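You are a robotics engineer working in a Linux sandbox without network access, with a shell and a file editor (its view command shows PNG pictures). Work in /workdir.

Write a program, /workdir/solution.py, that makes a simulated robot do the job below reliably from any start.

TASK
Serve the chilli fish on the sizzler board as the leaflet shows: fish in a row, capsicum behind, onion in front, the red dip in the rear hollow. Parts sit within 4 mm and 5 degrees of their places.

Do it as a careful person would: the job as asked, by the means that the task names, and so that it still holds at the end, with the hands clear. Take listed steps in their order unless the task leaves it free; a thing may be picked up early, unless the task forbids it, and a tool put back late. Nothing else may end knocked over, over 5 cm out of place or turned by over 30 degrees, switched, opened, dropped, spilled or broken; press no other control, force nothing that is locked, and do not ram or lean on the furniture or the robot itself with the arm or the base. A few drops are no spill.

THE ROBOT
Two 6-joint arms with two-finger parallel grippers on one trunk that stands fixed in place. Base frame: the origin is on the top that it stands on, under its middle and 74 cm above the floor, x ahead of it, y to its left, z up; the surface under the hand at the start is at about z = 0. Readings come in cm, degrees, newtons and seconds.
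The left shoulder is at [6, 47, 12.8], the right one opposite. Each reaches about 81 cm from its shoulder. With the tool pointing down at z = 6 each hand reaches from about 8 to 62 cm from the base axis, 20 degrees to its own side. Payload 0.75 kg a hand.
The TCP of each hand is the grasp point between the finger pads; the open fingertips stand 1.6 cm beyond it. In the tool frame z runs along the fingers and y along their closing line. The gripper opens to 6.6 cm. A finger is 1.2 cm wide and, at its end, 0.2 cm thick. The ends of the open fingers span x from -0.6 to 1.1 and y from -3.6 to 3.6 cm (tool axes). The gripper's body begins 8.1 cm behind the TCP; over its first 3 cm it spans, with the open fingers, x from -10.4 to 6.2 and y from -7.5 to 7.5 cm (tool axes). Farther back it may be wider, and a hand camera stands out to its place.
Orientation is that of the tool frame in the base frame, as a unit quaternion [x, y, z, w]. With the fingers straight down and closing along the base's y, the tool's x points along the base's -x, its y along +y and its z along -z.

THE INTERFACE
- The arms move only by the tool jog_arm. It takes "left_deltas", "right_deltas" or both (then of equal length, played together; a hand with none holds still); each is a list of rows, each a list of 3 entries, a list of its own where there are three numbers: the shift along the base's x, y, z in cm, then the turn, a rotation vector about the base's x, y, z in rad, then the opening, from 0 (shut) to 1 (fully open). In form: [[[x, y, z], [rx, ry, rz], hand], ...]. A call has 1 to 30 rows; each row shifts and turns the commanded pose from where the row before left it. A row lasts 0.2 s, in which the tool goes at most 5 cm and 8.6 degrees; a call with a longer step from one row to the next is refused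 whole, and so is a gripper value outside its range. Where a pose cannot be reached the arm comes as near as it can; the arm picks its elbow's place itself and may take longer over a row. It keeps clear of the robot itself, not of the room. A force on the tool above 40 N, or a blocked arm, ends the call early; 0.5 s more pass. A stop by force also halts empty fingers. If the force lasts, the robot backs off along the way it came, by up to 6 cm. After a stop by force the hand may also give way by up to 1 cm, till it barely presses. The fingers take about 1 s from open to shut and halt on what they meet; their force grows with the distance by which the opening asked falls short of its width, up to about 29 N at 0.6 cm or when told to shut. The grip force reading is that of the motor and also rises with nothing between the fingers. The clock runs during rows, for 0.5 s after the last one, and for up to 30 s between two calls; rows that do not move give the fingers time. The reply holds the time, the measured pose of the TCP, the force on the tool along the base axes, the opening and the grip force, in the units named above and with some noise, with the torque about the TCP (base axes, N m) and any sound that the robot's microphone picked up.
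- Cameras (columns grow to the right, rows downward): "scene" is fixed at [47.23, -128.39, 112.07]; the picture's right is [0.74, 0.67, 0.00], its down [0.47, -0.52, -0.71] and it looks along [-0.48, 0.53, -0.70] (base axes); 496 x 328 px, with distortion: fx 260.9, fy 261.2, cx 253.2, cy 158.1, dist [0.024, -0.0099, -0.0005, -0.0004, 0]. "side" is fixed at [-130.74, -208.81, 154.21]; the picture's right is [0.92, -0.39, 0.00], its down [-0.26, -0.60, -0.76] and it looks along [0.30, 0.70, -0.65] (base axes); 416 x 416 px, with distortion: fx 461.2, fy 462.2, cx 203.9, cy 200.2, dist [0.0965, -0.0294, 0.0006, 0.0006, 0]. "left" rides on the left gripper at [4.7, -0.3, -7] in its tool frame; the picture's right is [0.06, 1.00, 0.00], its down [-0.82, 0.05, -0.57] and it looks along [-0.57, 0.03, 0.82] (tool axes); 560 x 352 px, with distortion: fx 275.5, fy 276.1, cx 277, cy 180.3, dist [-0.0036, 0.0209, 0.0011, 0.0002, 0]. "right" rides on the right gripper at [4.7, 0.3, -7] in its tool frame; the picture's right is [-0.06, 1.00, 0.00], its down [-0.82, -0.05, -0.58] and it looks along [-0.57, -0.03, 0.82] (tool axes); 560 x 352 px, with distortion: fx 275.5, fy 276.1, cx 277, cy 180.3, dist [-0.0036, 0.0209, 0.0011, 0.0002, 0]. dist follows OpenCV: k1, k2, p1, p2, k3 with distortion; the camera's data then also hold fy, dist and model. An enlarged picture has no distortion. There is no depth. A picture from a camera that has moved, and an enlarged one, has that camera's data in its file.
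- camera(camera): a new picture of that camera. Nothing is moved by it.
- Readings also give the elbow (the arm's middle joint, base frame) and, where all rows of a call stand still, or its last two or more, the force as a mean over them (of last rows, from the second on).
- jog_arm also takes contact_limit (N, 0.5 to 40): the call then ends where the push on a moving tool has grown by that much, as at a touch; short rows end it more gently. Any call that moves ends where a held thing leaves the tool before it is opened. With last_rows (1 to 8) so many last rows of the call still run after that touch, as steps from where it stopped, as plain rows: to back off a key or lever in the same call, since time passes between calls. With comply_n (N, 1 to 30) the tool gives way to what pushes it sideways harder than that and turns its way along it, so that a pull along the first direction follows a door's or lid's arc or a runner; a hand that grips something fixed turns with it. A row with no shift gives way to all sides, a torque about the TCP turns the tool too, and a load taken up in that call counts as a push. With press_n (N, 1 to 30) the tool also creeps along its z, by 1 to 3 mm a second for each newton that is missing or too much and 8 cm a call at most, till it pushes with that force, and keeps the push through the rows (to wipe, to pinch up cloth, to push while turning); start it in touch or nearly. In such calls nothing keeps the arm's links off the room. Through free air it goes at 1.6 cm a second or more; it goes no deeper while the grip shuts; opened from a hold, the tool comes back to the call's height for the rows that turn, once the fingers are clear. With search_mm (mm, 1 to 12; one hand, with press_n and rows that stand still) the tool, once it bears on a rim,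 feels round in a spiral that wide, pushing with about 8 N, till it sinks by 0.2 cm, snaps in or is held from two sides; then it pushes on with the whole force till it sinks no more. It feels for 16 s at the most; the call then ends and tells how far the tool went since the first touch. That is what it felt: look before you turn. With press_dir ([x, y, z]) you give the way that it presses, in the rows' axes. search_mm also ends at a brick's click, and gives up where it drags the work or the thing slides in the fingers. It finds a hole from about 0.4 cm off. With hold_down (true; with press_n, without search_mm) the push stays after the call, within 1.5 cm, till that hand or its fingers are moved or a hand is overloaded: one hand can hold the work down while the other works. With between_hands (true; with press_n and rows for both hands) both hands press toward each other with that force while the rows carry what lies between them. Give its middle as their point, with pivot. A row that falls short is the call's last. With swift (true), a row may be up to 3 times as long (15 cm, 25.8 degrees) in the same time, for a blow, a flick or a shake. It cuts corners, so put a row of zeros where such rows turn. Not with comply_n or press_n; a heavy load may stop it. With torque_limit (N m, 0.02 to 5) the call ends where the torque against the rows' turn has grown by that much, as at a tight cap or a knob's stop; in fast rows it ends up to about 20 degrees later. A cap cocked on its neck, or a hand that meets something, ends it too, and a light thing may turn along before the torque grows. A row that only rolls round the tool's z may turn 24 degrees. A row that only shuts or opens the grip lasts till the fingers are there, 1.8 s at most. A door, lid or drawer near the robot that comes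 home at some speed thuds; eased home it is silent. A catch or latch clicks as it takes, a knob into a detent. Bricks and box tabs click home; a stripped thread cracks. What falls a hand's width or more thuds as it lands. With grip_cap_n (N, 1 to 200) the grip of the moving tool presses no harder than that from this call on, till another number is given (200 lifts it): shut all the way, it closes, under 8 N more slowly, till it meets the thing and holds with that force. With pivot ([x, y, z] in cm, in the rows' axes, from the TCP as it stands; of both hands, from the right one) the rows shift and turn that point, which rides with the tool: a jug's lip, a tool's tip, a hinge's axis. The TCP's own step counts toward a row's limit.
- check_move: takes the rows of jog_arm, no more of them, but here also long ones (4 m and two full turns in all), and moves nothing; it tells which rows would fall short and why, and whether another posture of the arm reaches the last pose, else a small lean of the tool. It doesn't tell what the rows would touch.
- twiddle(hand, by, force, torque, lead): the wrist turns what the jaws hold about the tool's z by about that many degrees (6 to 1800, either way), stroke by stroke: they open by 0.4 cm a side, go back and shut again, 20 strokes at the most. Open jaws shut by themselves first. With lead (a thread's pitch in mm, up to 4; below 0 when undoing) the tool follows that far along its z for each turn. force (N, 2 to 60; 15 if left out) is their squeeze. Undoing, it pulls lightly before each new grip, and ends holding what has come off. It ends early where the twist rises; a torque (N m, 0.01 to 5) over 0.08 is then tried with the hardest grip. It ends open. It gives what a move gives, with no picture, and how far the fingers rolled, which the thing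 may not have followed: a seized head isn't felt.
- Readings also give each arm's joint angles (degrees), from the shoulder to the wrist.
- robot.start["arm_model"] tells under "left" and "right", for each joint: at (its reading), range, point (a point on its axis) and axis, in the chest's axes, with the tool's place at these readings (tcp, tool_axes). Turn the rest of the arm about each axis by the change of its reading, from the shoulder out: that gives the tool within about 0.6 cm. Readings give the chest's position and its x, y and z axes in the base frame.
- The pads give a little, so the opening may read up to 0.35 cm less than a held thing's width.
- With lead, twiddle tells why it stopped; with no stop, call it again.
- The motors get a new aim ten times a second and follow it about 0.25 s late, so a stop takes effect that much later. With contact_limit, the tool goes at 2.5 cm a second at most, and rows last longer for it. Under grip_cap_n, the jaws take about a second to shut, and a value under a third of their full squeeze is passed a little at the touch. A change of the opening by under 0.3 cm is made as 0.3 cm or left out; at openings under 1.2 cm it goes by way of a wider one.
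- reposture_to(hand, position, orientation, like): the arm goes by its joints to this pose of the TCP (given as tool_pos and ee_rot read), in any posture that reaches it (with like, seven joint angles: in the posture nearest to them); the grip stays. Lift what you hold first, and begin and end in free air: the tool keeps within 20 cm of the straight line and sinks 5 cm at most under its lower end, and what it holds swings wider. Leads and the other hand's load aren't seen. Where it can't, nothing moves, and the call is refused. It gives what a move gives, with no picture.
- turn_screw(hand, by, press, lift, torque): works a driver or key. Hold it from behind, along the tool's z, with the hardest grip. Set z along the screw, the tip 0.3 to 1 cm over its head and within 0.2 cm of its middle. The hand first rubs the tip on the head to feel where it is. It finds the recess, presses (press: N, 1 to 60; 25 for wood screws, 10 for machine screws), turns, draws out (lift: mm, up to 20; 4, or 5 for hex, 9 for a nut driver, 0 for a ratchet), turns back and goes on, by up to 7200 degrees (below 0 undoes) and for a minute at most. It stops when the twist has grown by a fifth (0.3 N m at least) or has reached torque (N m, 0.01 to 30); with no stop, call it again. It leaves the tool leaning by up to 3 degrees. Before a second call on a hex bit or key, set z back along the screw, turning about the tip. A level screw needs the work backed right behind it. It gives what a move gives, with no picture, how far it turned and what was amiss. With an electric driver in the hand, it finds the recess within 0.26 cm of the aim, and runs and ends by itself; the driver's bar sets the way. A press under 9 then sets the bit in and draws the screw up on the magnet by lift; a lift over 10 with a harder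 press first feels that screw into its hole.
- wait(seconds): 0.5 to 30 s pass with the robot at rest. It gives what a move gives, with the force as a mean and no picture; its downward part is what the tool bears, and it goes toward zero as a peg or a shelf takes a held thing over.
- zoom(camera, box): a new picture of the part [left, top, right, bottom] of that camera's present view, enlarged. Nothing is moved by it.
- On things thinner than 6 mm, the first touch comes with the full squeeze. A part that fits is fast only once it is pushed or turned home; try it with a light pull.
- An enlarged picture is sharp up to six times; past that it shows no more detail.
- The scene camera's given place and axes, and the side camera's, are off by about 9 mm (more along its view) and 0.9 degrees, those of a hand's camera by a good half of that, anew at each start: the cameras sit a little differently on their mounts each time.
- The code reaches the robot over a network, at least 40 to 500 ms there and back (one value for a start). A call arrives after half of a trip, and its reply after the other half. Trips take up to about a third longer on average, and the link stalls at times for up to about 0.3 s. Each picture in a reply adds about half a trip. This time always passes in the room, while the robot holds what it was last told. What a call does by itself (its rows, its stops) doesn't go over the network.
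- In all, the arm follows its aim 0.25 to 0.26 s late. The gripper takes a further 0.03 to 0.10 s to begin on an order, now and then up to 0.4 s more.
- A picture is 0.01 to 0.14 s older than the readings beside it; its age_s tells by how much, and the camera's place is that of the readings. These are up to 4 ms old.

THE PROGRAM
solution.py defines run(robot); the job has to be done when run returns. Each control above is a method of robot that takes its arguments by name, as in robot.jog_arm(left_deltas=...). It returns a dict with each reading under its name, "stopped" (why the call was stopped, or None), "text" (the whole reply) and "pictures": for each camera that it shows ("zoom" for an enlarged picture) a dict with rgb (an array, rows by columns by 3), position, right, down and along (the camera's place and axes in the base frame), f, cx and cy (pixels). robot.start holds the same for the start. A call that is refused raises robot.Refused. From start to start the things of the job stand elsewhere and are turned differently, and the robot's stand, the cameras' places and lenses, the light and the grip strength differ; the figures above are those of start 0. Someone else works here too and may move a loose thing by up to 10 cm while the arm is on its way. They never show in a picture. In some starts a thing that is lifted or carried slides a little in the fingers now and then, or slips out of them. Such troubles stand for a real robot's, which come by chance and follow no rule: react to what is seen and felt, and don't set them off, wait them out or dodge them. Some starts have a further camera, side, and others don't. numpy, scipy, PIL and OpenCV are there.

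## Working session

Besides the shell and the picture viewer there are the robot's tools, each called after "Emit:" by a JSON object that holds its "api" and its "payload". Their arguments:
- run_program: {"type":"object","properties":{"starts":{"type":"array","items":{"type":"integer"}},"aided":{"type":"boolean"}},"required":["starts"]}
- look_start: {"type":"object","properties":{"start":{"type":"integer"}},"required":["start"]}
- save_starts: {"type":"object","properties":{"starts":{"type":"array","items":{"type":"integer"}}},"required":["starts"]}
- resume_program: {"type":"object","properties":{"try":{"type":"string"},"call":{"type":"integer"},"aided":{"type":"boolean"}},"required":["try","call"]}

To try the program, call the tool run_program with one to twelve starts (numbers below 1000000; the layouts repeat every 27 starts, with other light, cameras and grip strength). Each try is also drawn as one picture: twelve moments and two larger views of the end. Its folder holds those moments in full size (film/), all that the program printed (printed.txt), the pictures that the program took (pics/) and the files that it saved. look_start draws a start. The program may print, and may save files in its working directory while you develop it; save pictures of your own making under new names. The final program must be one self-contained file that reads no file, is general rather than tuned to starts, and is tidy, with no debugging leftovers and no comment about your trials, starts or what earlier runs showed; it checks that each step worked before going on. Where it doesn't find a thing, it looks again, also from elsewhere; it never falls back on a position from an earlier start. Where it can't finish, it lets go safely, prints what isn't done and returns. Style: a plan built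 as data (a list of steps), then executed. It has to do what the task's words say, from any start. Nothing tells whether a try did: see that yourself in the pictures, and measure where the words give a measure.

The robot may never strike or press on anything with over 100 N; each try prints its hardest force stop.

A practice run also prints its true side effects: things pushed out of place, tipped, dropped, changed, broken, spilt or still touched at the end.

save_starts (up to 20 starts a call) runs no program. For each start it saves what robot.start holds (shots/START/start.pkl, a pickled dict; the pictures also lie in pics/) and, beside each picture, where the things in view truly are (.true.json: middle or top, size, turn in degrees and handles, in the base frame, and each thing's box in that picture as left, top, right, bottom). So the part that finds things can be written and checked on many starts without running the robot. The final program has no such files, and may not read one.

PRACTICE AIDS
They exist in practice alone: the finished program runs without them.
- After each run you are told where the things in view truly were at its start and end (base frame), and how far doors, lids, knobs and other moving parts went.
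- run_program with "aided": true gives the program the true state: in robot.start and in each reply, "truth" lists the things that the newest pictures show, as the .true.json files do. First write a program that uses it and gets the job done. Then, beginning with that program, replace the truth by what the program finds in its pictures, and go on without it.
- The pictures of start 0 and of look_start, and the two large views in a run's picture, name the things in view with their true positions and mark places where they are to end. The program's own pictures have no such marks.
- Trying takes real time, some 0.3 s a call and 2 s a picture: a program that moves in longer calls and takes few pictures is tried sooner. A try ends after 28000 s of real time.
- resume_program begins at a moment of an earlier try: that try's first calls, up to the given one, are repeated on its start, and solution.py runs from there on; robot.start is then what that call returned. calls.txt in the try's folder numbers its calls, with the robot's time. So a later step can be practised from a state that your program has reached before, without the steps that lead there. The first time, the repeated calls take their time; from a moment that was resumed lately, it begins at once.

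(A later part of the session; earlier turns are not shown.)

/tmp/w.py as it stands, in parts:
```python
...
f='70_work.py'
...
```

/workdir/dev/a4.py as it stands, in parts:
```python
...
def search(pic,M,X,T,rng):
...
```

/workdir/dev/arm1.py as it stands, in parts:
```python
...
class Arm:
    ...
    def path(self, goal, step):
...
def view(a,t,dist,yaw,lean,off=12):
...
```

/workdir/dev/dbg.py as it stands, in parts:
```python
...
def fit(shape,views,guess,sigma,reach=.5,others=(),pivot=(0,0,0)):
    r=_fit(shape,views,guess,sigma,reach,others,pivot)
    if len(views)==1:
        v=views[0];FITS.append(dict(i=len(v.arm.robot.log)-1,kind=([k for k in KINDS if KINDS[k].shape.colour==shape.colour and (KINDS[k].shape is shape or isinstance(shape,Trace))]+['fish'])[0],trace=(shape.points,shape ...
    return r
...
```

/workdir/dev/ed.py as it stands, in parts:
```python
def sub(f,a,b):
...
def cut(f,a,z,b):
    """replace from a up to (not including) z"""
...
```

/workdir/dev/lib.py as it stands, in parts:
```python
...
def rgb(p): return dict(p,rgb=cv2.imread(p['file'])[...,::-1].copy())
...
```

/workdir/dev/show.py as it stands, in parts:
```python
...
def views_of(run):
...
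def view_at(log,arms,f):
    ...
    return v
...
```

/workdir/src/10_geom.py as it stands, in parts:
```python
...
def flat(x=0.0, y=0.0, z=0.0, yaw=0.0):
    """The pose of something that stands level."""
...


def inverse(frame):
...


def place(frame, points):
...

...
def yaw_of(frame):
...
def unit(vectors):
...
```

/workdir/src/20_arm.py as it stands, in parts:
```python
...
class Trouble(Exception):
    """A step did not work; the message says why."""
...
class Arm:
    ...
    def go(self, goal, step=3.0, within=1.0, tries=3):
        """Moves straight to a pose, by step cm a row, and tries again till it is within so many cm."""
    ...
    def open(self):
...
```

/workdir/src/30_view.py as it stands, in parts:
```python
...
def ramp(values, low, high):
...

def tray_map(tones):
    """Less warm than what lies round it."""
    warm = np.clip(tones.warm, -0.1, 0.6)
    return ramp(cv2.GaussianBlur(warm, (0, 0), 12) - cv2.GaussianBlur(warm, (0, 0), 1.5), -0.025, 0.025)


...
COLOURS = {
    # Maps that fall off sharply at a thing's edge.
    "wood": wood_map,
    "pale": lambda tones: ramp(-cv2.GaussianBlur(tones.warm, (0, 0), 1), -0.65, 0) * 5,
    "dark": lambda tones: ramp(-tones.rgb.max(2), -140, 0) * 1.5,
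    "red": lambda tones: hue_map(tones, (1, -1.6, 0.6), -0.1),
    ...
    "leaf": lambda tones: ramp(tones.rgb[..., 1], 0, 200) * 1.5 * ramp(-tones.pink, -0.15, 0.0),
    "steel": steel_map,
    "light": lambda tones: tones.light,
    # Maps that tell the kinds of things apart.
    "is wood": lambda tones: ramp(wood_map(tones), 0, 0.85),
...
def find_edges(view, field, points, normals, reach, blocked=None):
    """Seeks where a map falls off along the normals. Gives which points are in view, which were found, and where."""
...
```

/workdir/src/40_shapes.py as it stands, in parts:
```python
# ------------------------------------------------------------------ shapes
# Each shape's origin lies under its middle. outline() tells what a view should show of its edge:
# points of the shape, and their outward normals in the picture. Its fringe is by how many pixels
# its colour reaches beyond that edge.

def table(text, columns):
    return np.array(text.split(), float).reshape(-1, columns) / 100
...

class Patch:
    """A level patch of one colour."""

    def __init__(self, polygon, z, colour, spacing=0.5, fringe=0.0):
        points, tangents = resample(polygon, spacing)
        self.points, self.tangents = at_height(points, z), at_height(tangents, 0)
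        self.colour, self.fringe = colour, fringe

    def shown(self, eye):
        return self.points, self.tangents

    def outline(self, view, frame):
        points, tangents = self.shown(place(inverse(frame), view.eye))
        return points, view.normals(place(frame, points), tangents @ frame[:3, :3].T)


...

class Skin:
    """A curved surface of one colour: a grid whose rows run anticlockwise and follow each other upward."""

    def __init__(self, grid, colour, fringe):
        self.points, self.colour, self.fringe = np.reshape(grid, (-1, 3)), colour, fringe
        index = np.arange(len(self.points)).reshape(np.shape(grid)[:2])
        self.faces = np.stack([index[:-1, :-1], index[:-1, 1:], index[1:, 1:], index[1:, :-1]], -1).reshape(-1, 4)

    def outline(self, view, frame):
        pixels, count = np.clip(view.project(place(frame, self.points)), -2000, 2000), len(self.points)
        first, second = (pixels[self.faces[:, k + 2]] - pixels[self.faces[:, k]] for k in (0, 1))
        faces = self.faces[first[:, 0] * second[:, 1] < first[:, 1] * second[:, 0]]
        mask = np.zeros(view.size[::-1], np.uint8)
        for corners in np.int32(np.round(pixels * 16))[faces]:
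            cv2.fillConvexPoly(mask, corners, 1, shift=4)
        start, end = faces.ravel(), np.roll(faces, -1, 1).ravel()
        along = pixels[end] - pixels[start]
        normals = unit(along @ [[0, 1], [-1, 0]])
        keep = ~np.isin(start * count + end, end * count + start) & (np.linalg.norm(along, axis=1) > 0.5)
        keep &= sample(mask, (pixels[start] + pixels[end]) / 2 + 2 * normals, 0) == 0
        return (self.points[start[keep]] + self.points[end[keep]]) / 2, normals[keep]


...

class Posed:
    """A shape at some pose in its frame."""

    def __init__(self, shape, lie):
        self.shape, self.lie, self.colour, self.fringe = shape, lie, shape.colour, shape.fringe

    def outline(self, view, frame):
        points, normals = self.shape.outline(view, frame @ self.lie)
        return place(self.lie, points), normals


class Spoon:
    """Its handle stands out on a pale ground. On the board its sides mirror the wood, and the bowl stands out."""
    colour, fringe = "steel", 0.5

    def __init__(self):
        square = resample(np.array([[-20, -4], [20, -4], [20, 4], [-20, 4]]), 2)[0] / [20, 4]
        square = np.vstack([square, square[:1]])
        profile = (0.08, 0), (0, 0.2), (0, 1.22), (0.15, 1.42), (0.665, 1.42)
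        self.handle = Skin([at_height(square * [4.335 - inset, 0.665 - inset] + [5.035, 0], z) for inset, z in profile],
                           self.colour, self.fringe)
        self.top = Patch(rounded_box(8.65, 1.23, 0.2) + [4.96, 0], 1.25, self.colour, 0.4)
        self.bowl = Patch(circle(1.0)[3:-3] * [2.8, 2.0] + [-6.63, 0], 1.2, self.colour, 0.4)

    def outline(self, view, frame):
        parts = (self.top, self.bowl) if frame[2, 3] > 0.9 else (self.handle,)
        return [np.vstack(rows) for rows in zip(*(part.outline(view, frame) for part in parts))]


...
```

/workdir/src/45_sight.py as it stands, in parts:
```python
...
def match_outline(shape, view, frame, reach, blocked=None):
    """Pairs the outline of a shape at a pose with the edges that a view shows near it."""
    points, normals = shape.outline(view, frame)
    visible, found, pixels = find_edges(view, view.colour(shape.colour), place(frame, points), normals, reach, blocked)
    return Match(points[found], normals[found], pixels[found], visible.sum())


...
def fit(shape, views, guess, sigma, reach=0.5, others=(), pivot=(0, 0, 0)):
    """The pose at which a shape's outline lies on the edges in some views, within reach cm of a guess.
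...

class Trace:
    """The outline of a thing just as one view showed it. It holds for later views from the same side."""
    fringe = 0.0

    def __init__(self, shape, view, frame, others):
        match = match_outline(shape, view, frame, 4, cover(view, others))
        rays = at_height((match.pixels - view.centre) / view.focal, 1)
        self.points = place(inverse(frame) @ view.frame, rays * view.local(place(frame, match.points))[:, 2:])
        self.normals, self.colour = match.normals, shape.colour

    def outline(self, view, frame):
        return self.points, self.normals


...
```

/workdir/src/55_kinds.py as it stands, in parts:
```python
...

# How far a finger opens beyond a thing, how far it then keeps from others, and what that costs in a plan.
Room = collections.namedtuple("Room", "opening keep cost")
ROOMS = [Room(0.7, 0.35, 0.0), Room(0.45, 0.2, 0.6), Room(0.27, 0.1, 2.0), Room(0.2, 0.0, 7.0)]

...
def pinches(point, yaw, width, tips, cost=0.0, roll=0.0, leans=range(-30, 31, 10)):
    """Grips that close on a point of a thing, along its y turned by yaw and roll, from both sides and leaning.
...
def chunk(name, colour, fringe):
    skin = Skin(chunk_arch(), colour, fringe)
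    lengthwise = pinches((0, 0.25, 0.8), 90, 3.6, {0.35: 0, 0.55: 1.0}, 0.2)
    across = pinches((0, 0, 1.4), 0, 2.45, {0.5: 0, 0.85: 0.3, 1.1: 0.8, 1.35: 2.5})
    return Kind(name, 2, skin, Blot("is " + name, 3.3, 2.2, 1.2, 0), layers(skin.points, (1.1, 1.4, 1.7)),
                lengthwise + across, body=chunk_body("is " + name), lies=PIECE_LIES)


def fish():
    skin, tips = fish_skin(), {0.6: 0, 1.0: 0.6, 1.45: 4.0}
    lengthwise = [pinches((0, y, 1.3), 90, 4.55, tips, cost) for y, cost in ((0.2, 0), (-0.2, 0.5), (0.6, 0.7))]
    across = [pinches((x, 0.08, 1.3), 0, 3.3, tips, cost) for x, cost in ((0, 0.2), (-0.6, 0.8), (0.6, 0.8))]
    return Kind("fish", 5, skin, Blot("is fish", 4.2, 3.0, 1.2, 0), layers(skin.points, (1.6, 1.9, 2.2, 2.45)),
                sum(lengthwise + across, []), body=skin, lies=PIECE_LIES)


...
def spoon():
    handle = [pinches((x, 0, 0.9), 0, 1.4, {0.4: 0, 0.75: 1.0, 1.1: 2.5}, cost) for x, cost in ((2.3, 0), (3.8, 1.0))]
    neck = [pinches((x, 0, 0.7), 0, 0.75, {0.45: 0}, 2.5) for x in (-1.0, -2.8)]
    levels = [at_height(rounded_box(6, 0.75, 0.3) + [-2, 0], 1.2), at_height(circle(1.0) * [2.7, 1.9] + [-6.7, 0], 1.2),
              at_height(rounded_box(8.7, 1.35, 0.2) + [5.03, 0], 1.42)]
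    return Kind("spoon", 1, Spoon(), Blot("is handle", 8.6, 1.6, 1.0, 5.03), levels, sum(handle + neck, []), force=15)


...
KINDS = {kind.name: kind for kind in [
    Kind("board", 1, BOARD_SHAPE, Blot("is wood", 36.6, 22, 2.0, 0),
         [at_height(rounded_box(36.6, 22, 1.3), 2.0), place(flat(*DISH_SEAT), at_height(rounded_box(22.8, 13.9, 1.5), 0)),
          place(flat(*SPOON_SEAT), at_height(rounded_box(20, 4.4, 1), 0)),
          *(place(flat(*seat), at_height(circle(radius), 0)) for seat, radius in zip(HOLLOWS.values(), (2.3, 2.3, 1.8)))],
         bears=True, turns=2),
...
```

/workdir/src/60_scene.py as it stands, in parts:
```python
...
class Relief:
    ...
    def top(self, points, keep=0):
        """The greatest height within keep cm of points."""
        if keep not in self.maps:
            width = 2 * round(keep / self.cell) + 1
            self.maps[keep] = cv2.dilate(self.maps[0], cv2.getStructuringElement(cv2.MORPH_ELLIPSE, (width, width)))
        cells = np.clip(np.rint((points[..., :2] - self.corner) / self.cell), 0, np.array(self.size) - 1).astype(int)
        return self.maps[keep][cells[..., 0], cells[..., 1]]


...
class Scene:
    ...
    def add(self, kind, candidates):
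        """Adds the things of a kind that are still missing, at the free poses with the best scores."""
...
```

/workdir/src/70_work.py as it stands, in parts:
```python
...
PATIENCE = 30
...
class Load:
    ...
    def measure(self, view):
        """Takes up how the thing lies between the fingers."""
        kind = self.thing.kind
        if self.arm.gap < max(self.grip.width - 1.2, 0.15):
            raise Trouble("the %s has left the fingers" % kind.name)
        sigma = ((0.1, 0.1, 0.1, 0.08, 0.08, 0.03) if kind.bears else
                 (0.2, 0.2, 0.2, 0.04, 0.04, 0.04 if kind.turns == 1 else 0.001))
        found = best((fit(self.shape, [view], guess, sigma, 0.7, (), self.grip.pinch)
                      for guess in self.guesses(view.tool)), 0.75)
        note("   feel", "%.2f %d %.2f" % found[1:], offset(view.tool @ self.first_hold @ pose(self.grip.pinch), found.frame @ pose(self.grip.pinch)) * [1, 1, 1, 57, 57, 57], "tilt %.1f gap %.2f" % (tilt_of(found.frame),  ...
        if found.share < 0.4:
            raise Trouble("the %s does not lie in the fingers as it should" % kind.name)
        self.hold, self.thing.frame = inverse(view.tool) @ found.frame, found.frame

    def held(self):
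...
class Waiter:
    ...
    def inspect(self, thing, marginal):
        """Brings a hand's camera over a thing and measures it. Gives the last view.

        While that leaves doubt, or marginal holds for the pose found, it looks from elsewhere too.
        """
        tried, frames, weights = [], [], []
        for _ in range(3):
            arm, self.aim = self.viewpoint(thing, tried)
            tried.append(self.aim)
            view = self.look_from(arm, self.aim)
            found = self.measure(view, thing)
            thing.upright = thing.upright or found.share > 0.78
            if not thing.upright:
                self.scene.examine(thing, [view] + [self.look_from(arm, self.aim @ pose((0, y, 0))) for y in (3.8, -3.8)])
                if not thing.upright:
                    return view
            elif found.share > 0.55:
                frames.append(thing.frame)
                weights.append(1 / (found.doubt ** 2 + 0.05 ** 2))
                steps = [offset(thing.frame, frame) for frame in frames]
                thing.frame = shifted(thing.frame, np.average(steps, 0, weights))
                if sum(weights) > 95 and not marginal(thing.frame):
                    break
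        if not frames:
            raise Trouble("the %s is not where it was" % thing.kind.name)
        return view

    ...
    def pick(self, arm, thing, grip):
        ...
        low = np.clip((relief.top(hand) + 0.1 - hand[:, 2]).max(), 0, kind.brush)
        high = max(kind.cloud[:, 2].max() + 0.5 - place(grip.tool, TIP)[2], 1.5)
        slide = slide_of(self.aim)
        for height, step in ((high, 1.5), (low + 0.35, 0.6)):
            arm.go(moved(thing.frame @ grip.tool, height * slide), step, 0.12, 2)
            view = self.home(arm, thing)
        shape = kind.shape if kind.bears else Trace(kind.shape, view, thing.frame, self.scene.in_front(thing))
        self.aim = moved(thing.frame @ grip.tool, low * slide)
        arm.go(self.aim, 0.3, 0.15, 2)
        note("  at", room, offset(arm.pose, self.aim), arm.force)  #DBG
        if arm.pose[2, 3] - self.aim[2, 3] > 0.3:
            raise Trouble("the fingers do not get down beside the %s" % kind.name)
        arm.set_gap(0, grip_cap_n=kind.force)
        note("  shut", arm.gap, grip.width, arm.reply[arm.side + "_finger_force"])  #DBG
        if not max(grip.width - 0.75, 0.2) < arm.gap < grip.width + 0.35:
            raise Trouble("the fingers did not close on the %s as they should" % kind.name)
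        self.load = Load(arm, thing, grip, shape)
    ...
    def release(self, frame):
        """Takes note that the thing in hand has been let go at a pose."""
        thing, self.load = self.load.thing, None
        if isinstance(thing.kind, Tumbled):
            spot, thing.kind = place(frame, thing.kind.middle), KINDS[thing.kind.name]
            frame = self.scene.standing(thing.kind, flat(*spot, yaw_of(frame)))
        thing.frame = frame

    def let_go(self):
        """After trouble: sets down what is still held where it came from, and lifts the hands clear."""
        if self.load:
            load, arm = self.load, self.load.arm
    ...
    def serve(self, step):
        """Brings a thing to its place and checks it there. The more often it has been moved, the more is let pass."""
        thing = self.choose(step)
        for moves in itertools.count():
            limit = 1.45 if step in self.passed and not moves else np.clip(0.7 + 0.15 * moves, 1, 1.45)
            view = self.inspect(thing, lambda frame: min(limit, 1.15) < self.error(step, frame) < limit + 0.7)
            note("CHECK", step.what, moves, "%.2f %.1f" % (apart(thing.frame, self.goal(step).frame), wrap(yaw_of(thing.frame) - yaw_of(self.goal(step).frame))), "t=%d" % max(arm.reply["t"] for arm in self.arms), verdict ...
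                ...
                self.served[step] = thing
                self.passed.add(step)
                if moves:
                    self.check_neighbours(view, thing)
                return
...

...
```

View /workdir/pics/m2.png

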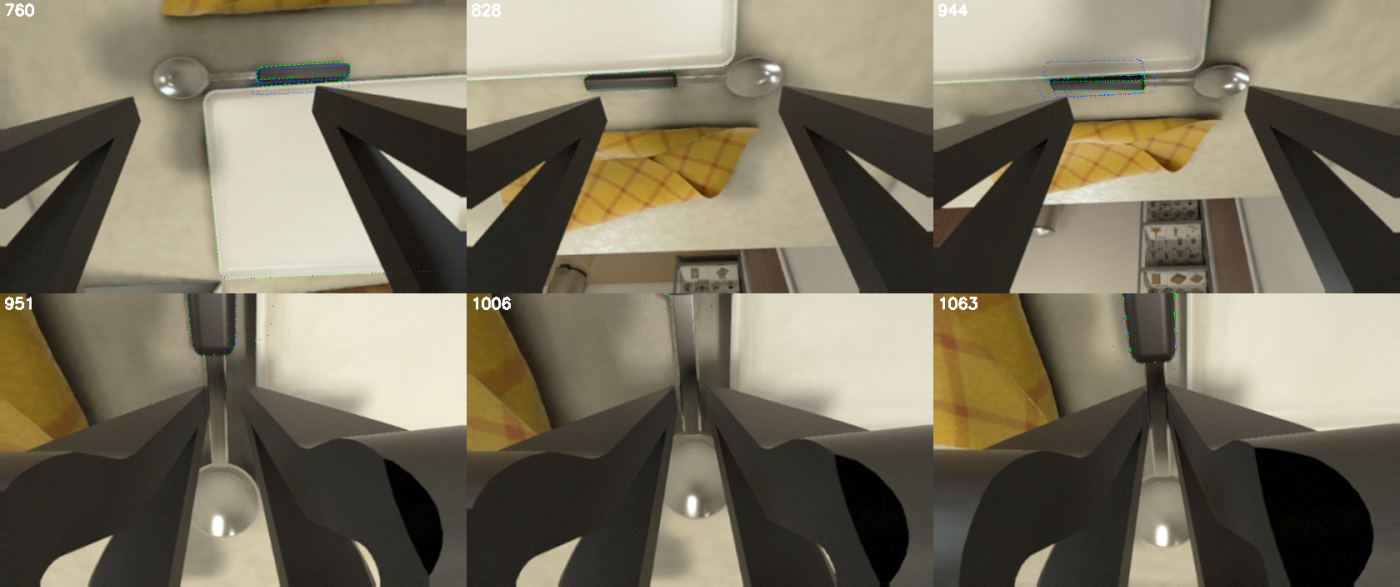

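View /workdir/pics/m.png

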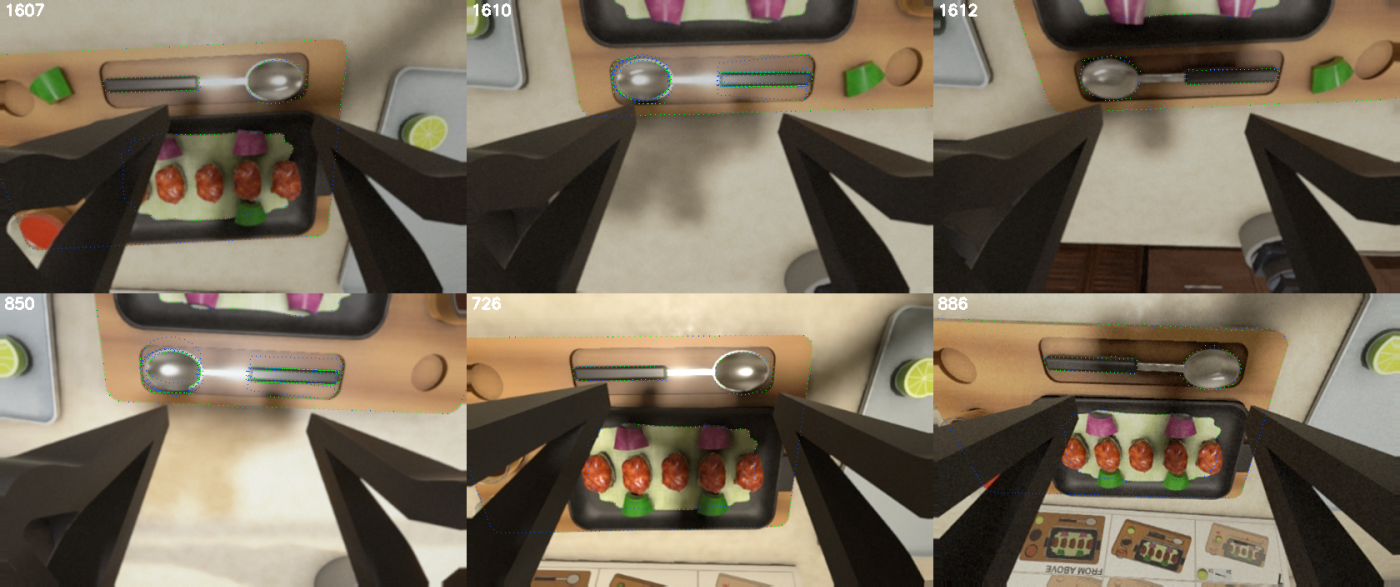

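```bash
cd /workdir && cat > dev/y7.py <<'E'
from show import *
import lib,re
k=KINDS['spoon']
COLOURS['a']=steel_map
COLOURS['b']=lambda t:-2*ramp(t.warm,.3,1.05)
COLOURS['c']=lambda t:-1.5*ramp(t.warm,.3,1.05)-np.log(np.minimum(t.rgb[...,0],110)+8)
COLOURS['d']=lambda t:-3*np.clip(t.pink,-.05,.3)-1.2*ramp(t.warm,.3,1.05)
COLOURS['e']=lambda t:-2*ramp(t.warm,.3,1.05)-.4*np.log(t.rgb[...,0]+8)
R={c:[] for c in 'abcde'};ST=[]
for run in sorted(glob.glob('runs/01[79]*')):
    log,arms,F=views_of(run)
    for l in open(run+'/notes.txt'):
        m=re.search(r'(measure|watch|home) spoon .*TRUE-est \[(.*)\] yaw (\S+) tilt \d+ pic (\d+)',l)
        if not m: continue
        i=int(m.group(4));fs=[f for f in F if f['i']==i and f['kind']=='spoon' and not f['trace']]
        if not fs: continue
        g=max(fs,key=lambda f:f['found'][1]);a=g['found'][0]
        if a[2,3]<1.1 or a[2,3]>1.7: continue
        T=flat(*(place(a,[0,0,.71])+np.array(m.group(2).split(),float))[:2],1.4,yaw_of(a)+float(m.group(3)));v=view_at(log,arms,g)
        ST.append([np.degrees(np.arccos(unit(v.eye-T[:3,3])[2])),g['found'][2]])
        for c in R:
            k.shape.colour=c;b=fit(k.shape,[v],fs[0]['guess'],g['sigma'],.7,(),k.middle);d=inverse(T)@b.frame;R[c].append([b.share,*place(d,[0,0,.7])[:2],yaw_of(d)])
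ST=np.array(ST);print(len(ST))
for name,s in(('steep',(ST[:,0]<24)&(ST[:,1]>60)),('oblique',(ST[:,0]>=24)&(ST[:,1]>60)),('close',ST[:,1]<=60)):
  for c in R:
    x=np.array(R[c])[s];print(name,s.sum(),c,'mean',x.mean(0),'sd',x.std(0),'minshare %.2f'%x[:,0].min())
E
python3 dev/y7.py
```

```text
61
steep 24 a mean [ 0.729 -0.182  0.02  -0.411] sd [0.059 0.125 0.105 0.706] minshare 0.65
steep 24 b mean [ 0.688  0.026  0.006 -0.023] sd [0.112 0.074 0.102 0.477] minshare 0.43
steep 24 c mean [ 0.759 -0.076  0.018 -0.305] sd [0.091 0.177 0.105 0.43 ] minshare 0.57
steep 24 d mean [ 0.74   0.009  0.001 -0.084] sd [0.054 0.07  0.099 0.421] minshare 0.62
steep 24 e mean [ 0.735 -0.043 -0.003 -0.096] sd [0.058 0.114 0.097 0.401] minshare 0.64/workdir/dev/y7.py:26: RuntimeWarning: Mean of empty slice.
  x=np.array(R[c])[s];print(name,s.sum(),c,'mean',x.mean(0),'sd',x.std(0),'minshare %.2f'%x[:,0].min())
numpy/_core/_methods.py:136: RuntimeWarning: invalid value encountered in divide
  ret = um.true_divide(
numpy/_core/_methods.py:222: RuntimeWarning: Degrees of freedom <= 0 for slice
  ret = _var(a, axis=axis, dtype=dtype, out=out, ddof=ddof,
numpy/_core/_methods.py:180: RuntimeWarning: invalid value encountered in divide
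  arrmean = um.true_divide(arrmean, div, out=arrmean,
numpy/_core/_methods.py:211: RuntimeWarning: invalid value encountered in divide
  ret = um.true_divide(
Traceback (most recent call last):
  File "/workdir/dev/y7.py", line 26, in <module>
    x=np.array(R[c])[s];print(name,s.sum(),c,'mean',x.mean(0),'sd',x.std(0),'minshare %.2f'%x[:,0].min())
                                                                                            ~~~~~~~~~~^^
ValueError: zero-size array to reduction operation minimum which has no identity
```

```bash
cd /workdir && sed -i "s/(('steep',(ST\[:,0\]<24)&(ST\[:,1\]>60)),('oblique',(ST\[:,0\]>=24)&(ST\[:,1\]>60)),/(('steep',ST[:,1]>60),/; s/^COLOURS\['b'\].*/COLOURS['b']=lambda t:-4*np.clip(t.pink,-.05,.3)-.6*ramp(t.warm,.3,1.05)/; s/^COLOURS\['c'\].*/COLOURS['c']=lambda t:-3*np.clip(t.pink,-.05,.3)-1.2*ramp(t.warm,.3,1.05)-.25*np.log(t.rgb[...,0]+8)/" dev/y7.py && python3 dev/y7.py
```

```text
61
steep 24 a mean [ 0.729 -0.182  0.02  -0.411] sd [0.059 0.125 0.105 0.706] minshare 0.65
steep 24 b mean [ 0.742 -0.001  0.006 -0.106] sd [0.039 0.063 0.099 0.42 ] minshare 0.65
steep 24 c mean [ 0.766 -0.005 -0.    -0.119] sd [0.044 0.077 0.096 0.394] minshare 0.67
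steep 24 d mean [ 0.74   0.009  0.001 -0.084] sd [0.054 0.07  0.099 0.421] minshare 0.62
steep 24 e mean [ 0.735 -0.043 -0.003 -0.096] sd [0.058 0.114 0.097 0.401] minshare 0.64
close 37 a mean [ 0.83  -0.064 -0.034 -0.117] sd [0.043 0.149 0.1   0.395] minshare 0.74
close 37 b mean [ 0.758 -0.037  0.012  0.021] sd [0.064 0.123 0.124 0.408] minshare 0.58
close 37 c mean [ 0.797 -0.053 -0.006  0.093] sd [0.058 0.13  0.119 0.404] minshare 0.67
close 37 d mean [ 0.792 -0.042  0.002  0.039] sd [0.063 0.123 0.125 0.434] minshare 0.63
close 37 e mean [ 0.797 -0.069 -0.024  0.195] sd [0.071 0.141 0.123 0.56 ] minshare 0.64
```

```bash
cd /workdir && python3 - <<'E'
import sys;sys.path.insert(0,'dev')
from ed import *
# colour by pose
sub('30_view.py','''def tray_map(tones):''','''def grey_map(tones):
    """Less red than wood, whether it shines or not."""
    return -3 * np.clip(tones.pink, -0.05, 0.3) - 1.2 * ramp(tones.warm, 0.3, 1.05) - 0.25 * np.log(tones.rgb[..., 0] + 8)


def tray_map(tones):''')
sub('30_view.py','''    "steel": steel_map,
''','''    "steel": steel_map,
    "grey": grey_map,
''')
sub('40_shapes.py','''# Each shape's origin lies under its middle. outline() tells what a view should show of its edge:
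# points of the shape, and their outward normals in the picture. Its fringe is by how many pixels
# its colour reaches beyond that edge.

''','''
''')
sub('40_shapes.py','''class Patch:
    """A level patch of one colour."""
''','''class Shape:
    """The look of a thing, in a frame whose origin lies under the thing's middle.

    outline() tells what a view should show of its edge: points of the shape, and their outward normals in
    the picture. Its fringe is by how many pixels its colour reaches beyond that edge.
    """
    colour, fringe = None, 0.0

    def colour_at(self, frame):
        return self.colour


class Patch(Shape):
    """A level patch of one colour."""
''')
sub('40_shapes.py','class Skin:','class Skin(Shape):')
sub('40_shapes.py','class Posed:','class Posed(Shape):')
sub('40_shapes.py','class Spoon:','class Spoon(Shape):')
sub('40_shapes.py','''    def outline(self, view, frame):
        parts = (self.top, self.bowl) if frame[2, 3] > 0.9 else (self.handle,)
''','''    def colour_at(self, frame):
        return "grey" if frame[2, 3] > 0.9 else "steel"

    def outline(self, view, frame):
        parts = (self.top, self.bowl) if self.colour_at(frame) == "grey" else (self.handle,)
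''')
sub('45_sight.py','''    visible, found, pixels = find_edges(view, view.colour(shape.colour), place(frame, points), normals, reach, blocked)
''','''    field = view.colour(shape.colour_at(frame))
    visible, found, pixels = find_edges(view, field, place(frame, points), normals, reach, blocked)
''')
sub('45_sight.py','''class Trace:
    """The outline of a thing just as one view showed it. It holds for later views from the same side."""
    fringe = 0.0
''','''class Trace(Shape):
    """The outline of a thing just as one view showed it. It holds for later views from the same side."""
''')
sub('45_sight.py','self.normals, self.colour = match.normals, shape.colour','self.normals, self.colour = match.normals, shape.colour_at(frame)')
# rooms
sub('55_kinds.py','Room(0.2, 0.0, 7.0)]','Room(0.2, 0.0, 7.0), Room(0.2, -0.3, 10.0)]')
sub('55_kinds.py','''# How far a finger opens beyond a thing, how far it then keeps from others, and what that costs in a plan.
''','''# How far a finger opens beyond a thing, how far it then keeps from others (below 0: it may ease them aside),
# and what that costs in a plan.
''')
cut('60_scene.py','        """The greatest height within keep','        cells = ','''        """The greatest height within keep cm of points; the least if keep is below 0."""
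        if keep not in self.maps:
            disc = cv2.getStructuringElement(cv2.MORPH_ELLIPSE, (2 * round(abs(keep) / self.cell) + 1,) * 2)
            self.maps[keep] = (cv2.dilate if keep > 0 else cv2.erode)(self.maps[0], disc)
''')
sub('55_kinds.py','''    neck = [pinches((x, 0, 0.7), 0, 0.75, {0.45: 0}, 2.5) for x in (-1.0, -2.8)]
''','''    neck = pinches((-0.7, 0, 0.7), 0, 0.75, {0.45: 0}, 5.0)
''')
sub('55_kinds.py','sum(handle + neck, []), force=15','sum(handle, neck), force=15')
sub('55_kinds.py','''    lengthwise = pinches((0, 0.25, 0.8), 90, 3.6, {0.35: 0, 0.55: 1.0}, 0.2)
''','''    corners = pinches((0, 1.0, 0.8), 90, 3.8, {0.25: 0, 0.45: 1.0}, 0.2)
    flanks = pinches((0, 0.35, 0.8), 90, 3.65, {0.25: 0}, 1.5, leans=(-10, 0, 10))
''')
sub('55_kinds.py','lengthwise + across, body=chunk_body','corners + flanks + across, body=chunk_body')
sub('55_kinds.py','{0.6: 0, 1.0: 0.6, 1.45: 4.0}','{0.4: 0, 0.65: 0.3, 1.0: 0.8, 1.45: 4.0}')
sub('55_kinds.py','((0.2, 0), (-0.2, 0.5), (0.6, 0.7))','((0.35, 0), (0, 0.6), (0.7, 0.7))')
# work
sub('70_work.py','''        if found.share < 0.4:
            raise Trouble("the %s does not lie in the fingers as it should" % kind.name)
        self.hold, self.thing.frame = inverse(view.tool) @ found.frame, found.frame
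''','''        if found.share > 0.4:
            self.hold = inverse(view.tool) @ found.frame
        elif len(self.shape.outline(view, found.frame)[0]) > 14:
            raise Trouble("the %s does not lie in the fingers as it should" % kind.name)
        self.thing.frame = view.tool @ self.hold
''')
sub('70_work.py','arm.go(self.aim, 0.3, 0.15, 2)','arm.go(self.aim, 0.3, 0.15)')
sub('70_work.py','thing.upright = thing.upright or found.share > 0.78','thing.upright = thing.upright or found.share > (0.78 if thing.kind.turns == 1 else 0.86)')
sub('70_work.py','''                weights.append(1 / (found.doubt ** 2 + 0.05 ** 2))
''','''                weights.append(min(found.share / 0.7, 1) ** 8 / (found.doubt ** 2 + 0.05 ** 2))
''')
sub('70_work.py','if sum(weights) > 95 and not marginal(thing.frame):','if sum(weights) > 95 and found.share > 0.66 and not marginal(thing.frame):')
sub('70_work.py','''        thing.frame = frame

    def let_go''','''        thing.frame = frame
        if thing.kind.name == "lime":
            thing.upright = False

    def let_go''')
sub('70_work.py','''                self.passed.add(step)
''','''                self.passed.add(step)
                self.spent[step] = min(self.spent[step], PATIENCE - 6)
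''')
E
grep -n "grips\[0\]" src/*.py; cat dev/c8.py; sed -i 's/KINDS\[k\].shape.colour==shape.colour and/shape.colour in (KINDS[k].shape.colour,"grey" if k=="spoon" else 0) and/' dev/dbg.py
```

```text
src/55_kinds.py:81:        grip = kind.grips[0]
from lib import *
import lib
from b2 import things
log=load('runs/013_start7');arms=list(mkarms(log).values())
def scene_of(n):
    S=Scene.__new__(Scene);S.things=[];T=things(n)
    for k in KINDS.values():
        for t in T:
            if k.name in t['name']: S.things.append(Thing(k,tpose(t,True)))
    D=S.one('dish');S.things.append(Thing(KINDS['tray'],D.frame@flat(0,-3.7,-.4,-90)))
    S.fixtures=[S.leaflet_levels()];return S
if __name__=='__main__':
  for n in map(int,sys.argv[1:]):
    S=scene_of(n);done=[];s='';t0=time.time()
    for st in PLAN:
        b=S.one(st.on);G=Station(b,b.frame@flat(*st.seat),0.)
        L=[t for t in S.all(st.what) if t not in done]
        if not L: s+=' |none';continue
        t=min(L,key=lambda t:first_leg(S,arms,t,G,[]).cost) if len(L)>1 else L[0]
        s+=' |'+st.what[:3]
        for k in range(4):
            g=first_leg(S,arms,t,G,[])
            if np.isinf(g.cost): s+=' FAIL';break
            if k==0: s+='%.0f'%g.cost
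            s+=' %s%d%s'%(g.arm.side[0],round(tilt_of(g.grip.tool@pose(rotation=DOWN))),'' if g.end.bearer is b and apart(g.end.frame,G.frame)<.1 else '>'+g.end.bearer.kind.name[0])
            t.frame=g.end.frame
            if apart(t.frame,G.frame)<.1: break
        t.frame=G.frame;done.append(t)
    print(n,'%.0fs'%(time.time()-t0),s,flush=True)
```

```bash
cd /workdir; wc -l src/*.py; ls runs | tail -20; df -h . | tail -1; cat src/55_kinds.py
```

```text
   96 src/10_geom.py
  198 src/20_arm.py
  212 src/30_view.py
  208 src/40_shapes.py
  125 src/45_sight.py
   68 src/50_calib.py
  174 src/55_kinds.py
  229 src/60_scene.py
   89 src/65_route.py
  456 src/70_work.py
   27 src/80_plan.py
 1882 total
015_start9
016_start1
016_start16
016_start25
016_start7
016_start8
016_start9
017_start1
017_start16
017_start25
017_start7
017_start8
017_start9
018_start0
019_start10
019_start2
019_start21
019_start26
019_start4
019_start9
/dev/vda        252G  4.1G   78G   5% /
# ------------------------------------------------------------------ kinds of things and how to take them

TIP = np.array([0.3, 0.0, 1.6])

# How far a finger opens beyond a thing, how far it then keeps from others (below 0: it may ease them aside),
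# and what that costs in a plan.
Room = collections.namedtuple("Room", "opening keep cost")
ROOMS = [Room(0.7, 0.35, 0.0), Room(0.45, 0.2, 0.6), Room(0.27, 0.1, 2.0), Room(0.2, 0.0, 7.0), Room(0.2, -0.3, 10.0)]

Grip = collections.namedtuple("Grip", "tool pinch width cost")
Blot = collections.namedtuple("Blot", "colour length width z x")


def hand_cloud(gap, shut):
    """Points on the lower faces of the hand, and where its fingertips pass as they close from gap to shut."""
    finger = [block(np.linspace(-0.3, 0.95, 4), (shut / 2, (shut + gap) / 4 + 0.1), [TIP[2]])]
    for rise in (0, 0.3, 0.6, 1.0, 1.5, 2.0, 2.7, 3.5, 5.0):
        xs = np.linspace(-0.3 - 0.37 * rise, 0.95 + 0.2 * rise, 4)
        finger += [block(xs, [gap / 2 + 0.2 + 0.43 * rise], [TIP[2] - rise]), block(xs[::3], [gap / 2], [TIP[2] - rise])]
    finger = np.vstack(finger)
    body = block(np.linspace(-10.4, 6.2, 6), np.linspace(-7.5, 7.5, 6), [-8.1])
    return np.vstack([finger, finger * [1, -1, 1], body, block((3, 6.5), (-2.5, 0, 2.5), [-6])])


def pinches(point, yaw, width, tips, cost=0.0, roll=0.0, leans=range(-30, 31, 10)):
    """Grips that close on a point of a thing, along its y turned by yaw and roll, from both sides and leaning.

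    tips gives, for some heights of the fingertips over the thing's foot, what they cost in a plan.
    """
    grips = []
    for tip, extra in tips.items():
        pinch = np.r_[point[:2], max(point[2], tip + 0.25)]
        line = flat(*pinch, yaw) @ pose(rotation=turn([np.radians(roll), 0, 0]))
        for lean in leans:
            sine, cosine = np.sin(np.radians(lean)), np.cos(np.radians(lean))
            aside = 0.5 * sine
            depth = (pinch[2] - tip - abs(0.6 * sine) + aside * sine) / cosine
            pad = TIP + [aside, 0, -depth]
            price = cost + extra + lean ** 2 / (200 if lean > 0 else 150 if roll else 400)
            grips += [Grip(line @ tool_pose((0, 0, 0), side, lean) @ pose(-pad), pinch, width, price) for side in (0, 180)]
    return grips


def layers(points, heights):
    """The outlines of a rounded body, each with the height that it reaches."""
    hulls = [cv2.convexHull(np.float32(points[points[:, 2] >= low, :2]))[:, 0] for low in (0, *heights[:-1])]
    return [at_height(hull, high) for hull, high in zip(hulls, heights)]


class Kind:
    """What is known of a kind of thing.

    shape is its outline in a picture, afar that in a survey, and blot the patch of colour that it is found by. levels are its
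    tops and hollows, later ones drawn over earlier ones. bears tells whether others stand on it, and
    turns in how many ways it looks the same. A kind that may tumble has a body, which is its shape from
    all sides, and lies, the turns from which the search for its pose begins. A kind that is seated in a
    hollow may brush the hollow's edge with the fingers, is rubbed to and fro till it sinks in, and is
    let go from a small drop.
    """

    def __init__(self, name, count, shape, blot, levels, grips=(), force=5, bears=False, turns=1, body=None, lies=(),
                 afar=None, brush=0.0, rubs=(), drop=0.0):
        self.name, self.count, self.shape, self.blot, self.levels = name, count, shape, blot, levels
        self.grips, self.force, self.bears, self.turns, self.afar = grips, force, bears, turns, afar or shape
        self.body, self.lies, self.brush, self.rubs, self.drop = body, lies, brush, rubs, drop
        self.cloud = np.vstack([*levels, *(level * [0.85, 0.85, 0] for level in levels)])
        self.middle = np.array([blot.x, 0, blot.z])
        self.hands = [np.array([place(grip.tool, hand_cloud(opening(grip, room), grip.width)) for grip in grips])
                      for room in ROOMS]

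    def may_lie_on(self, other):
        if other.name == self.name or (self.name, other.name) == ("spoon", "dish"):
            return False
        return other.bears or self.lies is other.lies is PIECE_LIES


class Tumbled(Kind):
    """A thing of a kind that has come to lie at a pose in its level frame. It is taken by its ends."""

    def __init__(self, kind, lie):
        grip = kind.grips[0]
        self.lie, self.points = lie, place(lie, kind.cloud if kind.turns > 1 else kind.body.points)
        pinch, top, leans = place(lie, grip.pinch), self.points[:, 2].max(), range(-45, 40, 10)
        tips = {max(pinch[2] - 0.7, 0.3): 0, max(pinch[2] - 0.3, 0.5): 0.8}
        ends = pinches(pinch, 90, grip.width - 0.1, tips, leans=leans)
        sides = pinches(self.points.mean(0), 0, np.ptp(self.points[:, 1]), tips, 3.0)
        super().__init__(kind.name, 0, Posed(kind.body, lie), kind.blot._replace(z=place(lie, kind.middle)[2]),
                         layers(self.points, (top - 0.6, top - 0.3, top)), ends + sides)

    def righted(self, most):
        """Its pose over a floor when it is rolled toward upright, by so many degrees at the most."""
        roll = np.clip(np.arctan2(self.lie[1, 2], self.lie[2, 2]), *np.radians([-most, most]))
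        frame = pose(rotation=turn([roll, 0, 0])) @ pose(-self.middle)
        return moved(frame, (0.1 - place(frame, self.points)[:, 2].min()) * UP)


def opening(grip, room):
    return min(grip.width + 2 * room.opening, FULL_GAP)


def lies(sides, tilts):
    """Turns by some rolls and pitches, each way round."""
    return [flat(yaw=side) @ pose(rotation=turn(np.radians([*tilt, 0]))) for side in sides for tilt in tilts]


PIECE_LIES = lies((0, 180), [(roll, 0) for roll in range(0, 360, 45)] + [(0, 35), (0, -35)])


def chunk(name, colour, fringe):
    skin = Skin(chunk_arch(), colour, fringe)
    corners = pinches((0, 1.0, 0.8), 90, 3.8, {0.25: 0, 0.45: 1.0}, 0.2)
    flanks = pinches((0, 0.35, 0.8), 90, 3.65, {0.25: 0}, 1.5, leans=(-10, 0, 10))
    across = pinches((0, 0, 1.4), 0, 2.45, {0.5: 0, 0.85: 0.3, 1.1: 0.8, 1.35: 2.5})
    return Kind(name, 2, skin, Blot("is " + name, 3.3, 2.2, 1.2, 0), layers(skin.points, (1.1, 1.4, 1.7)),
                corners + flanks + across, body=chunk_body("is " + name), lies=PIECE_LIES)


def fish():
    skin, tips = fish_skin(), {0.4: 0, 0.65: 0.3, 1.0: 0.8, 1.45: 4.0}
    lengthwise = [pinches((0, y, 1.3), 90, 4.55, tips, cost) for y, cost in ((0.35, 0), (0, 0.6), (0.7, 0.7))]
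    across = [pinches((x, 0.08, 1.3), 0, 3.3, tips, cost) for x, cost in ((0, 0.2), (-0.6, 0.8), (0.6, 0.8))]
    return Kind("fish", 5, skin, Blot("is fish", 4.2, 3.0, 1.2, 0), layers(skin.points, (1.6, 1.9, 2.2, 2.45)),
                sum(lengthwise + across, []), body=skin, lies=PIECE_LIES)


def lime():
    rim = Patch(circle(1.935), 2.2, "pith", 0.25)
    return Kind("lime", 1, rim, Blot("is lime", 3.9, 3.9, 2.0, 0), [at_height(circle(2.03), 2.2)],
                pinches((0, 0, 1.9), 0, 4.05, {1.1: 0, 1.5: 1.0}), turns=24, body=rim,
                lies=lies([0], [(0, 0)]) + lies((0, 90, 180, 270), [(28, 0)]), afar=Patch(circle(1.625), 2.15, "flesh", 0.25))


def spoon():
    handle = [pinches((x, 0, 0.9), 0, 1.4, {0.4: 0, 0.75: 1.0, 1.1: 2.5}, cost) for x, cost in ((2.3, 0), (3.8, 1.0))]
    neck = pinches((-0.7, 0, 0.7), 0, 0.75, {0.45: 0}, 5.0)
    levels = [at_height(rounded_box(6, 0.75, 0.3) + [-2, 0], 1.2), at_height(circle(1.0) * [2.7, 1.9] + [-6.7, 0], 1.2),
              at_height(rounded_box(8.7, 1.35, 0.2) + [5.03, 0], 1.42)]
    return Kind("spoon", 1, Spoon(), Blot("is handle", 8.6, 1.6, 1.0, 5.03), levels, sum(handle, neck), force=15)


def dip(name, shape):
    return Kind(name + " dip", 1, shape, Blot("is " + name, 4.8, 4.8, 2.7, 0), [at_height(circle(2.8), 3.4)],
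                pinches((0, 0, 3.3), 0, 5.6, {2.2: 0}), force=10, turns=24)


# The hollows of the board, as x, y, z and yaw in its frame.
DISH_SEAT = (-4.5, 2.6, 1.4, 0)
SPOON_SEAT = (-4.8, -7.8, 1.4, 0)
HOLLOWS = {"chilli dip": (13.8, 6.8, 1.4, 0), "soy dip": (13.8, -0.2, 1.4, 0), "lime": (13.8, -7.0, 1.4, 0)}

KINDS = {kind.name: kind for kind in [
    Kind("board", 1, BOARD_SHAPE, Blot("is wood", 36.6, 22, 2.0, 0),
         [at_height(rounded_box(36.6, 22, 1.3), 2.0), place(flat(*DISH_SEAT), at_height(rounded_box(22.8, 13.9, 1.5), 0)),
          place(flat(*SPOON_SEAT), at_height(rounded_box(20, 4.4, 1), 0)),
          *(place(flat(*seat), at_height(circle(radius), 0)) for seat, radius in zip(HOLLOWS.values(), (2.3, 2.3, 1.8)))],
         bears=True, turns=2),
    Kind("tray", 2, Patch(rounded_box(24, 30, 1.6), 1.3, "pale"), Blot("is tray", 24, 30, 1.0, 0),
         [at_height(rounded_box(24, 30, 1.6), 1.3), at_height(rounded_box(23.3, 29.3, 1.3), 0.4)], bears=True, turns=2),
    Kind("dish", 1, Leaf(LEAF_EDGE, 0.45, "leaf"), Blot("is leaf", 18.8, 10.2, 0.45, 0),
         [at_height(rounded_box(26.6, 4.4, 0.5), 2.0), at_height(rounded_box(23.4, 14.5, 2), 2.0),
          at_height(rounded_box(21.7, 12.8, 1.4), 0.45)],
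         [grip for wall in (1, -1) for roll, cost in ((18, 0), (10, 3), (2, 7))
          for grip in pinches((0, 6.75 * wall, 1.3), 0, 0.7, {0.55: 0}, cost, -roll * wall, range(-35, 36, 5))],
         force=200, bears=True, brush=0.45, rubs=[(0, 0), (0, -0.45), (0, 0.4)], drop=0.25),
    dip("chilli", Dip(2.62, "bright red", -0.45)),
    dip("soy", Dip(2.79, "dark", 0.2)),
    chunk("capsicum", "green", -0.5),
    chunk("onion", "purple", -0.3),
    fish(),
    lime(),
    spoon(),
]}
```

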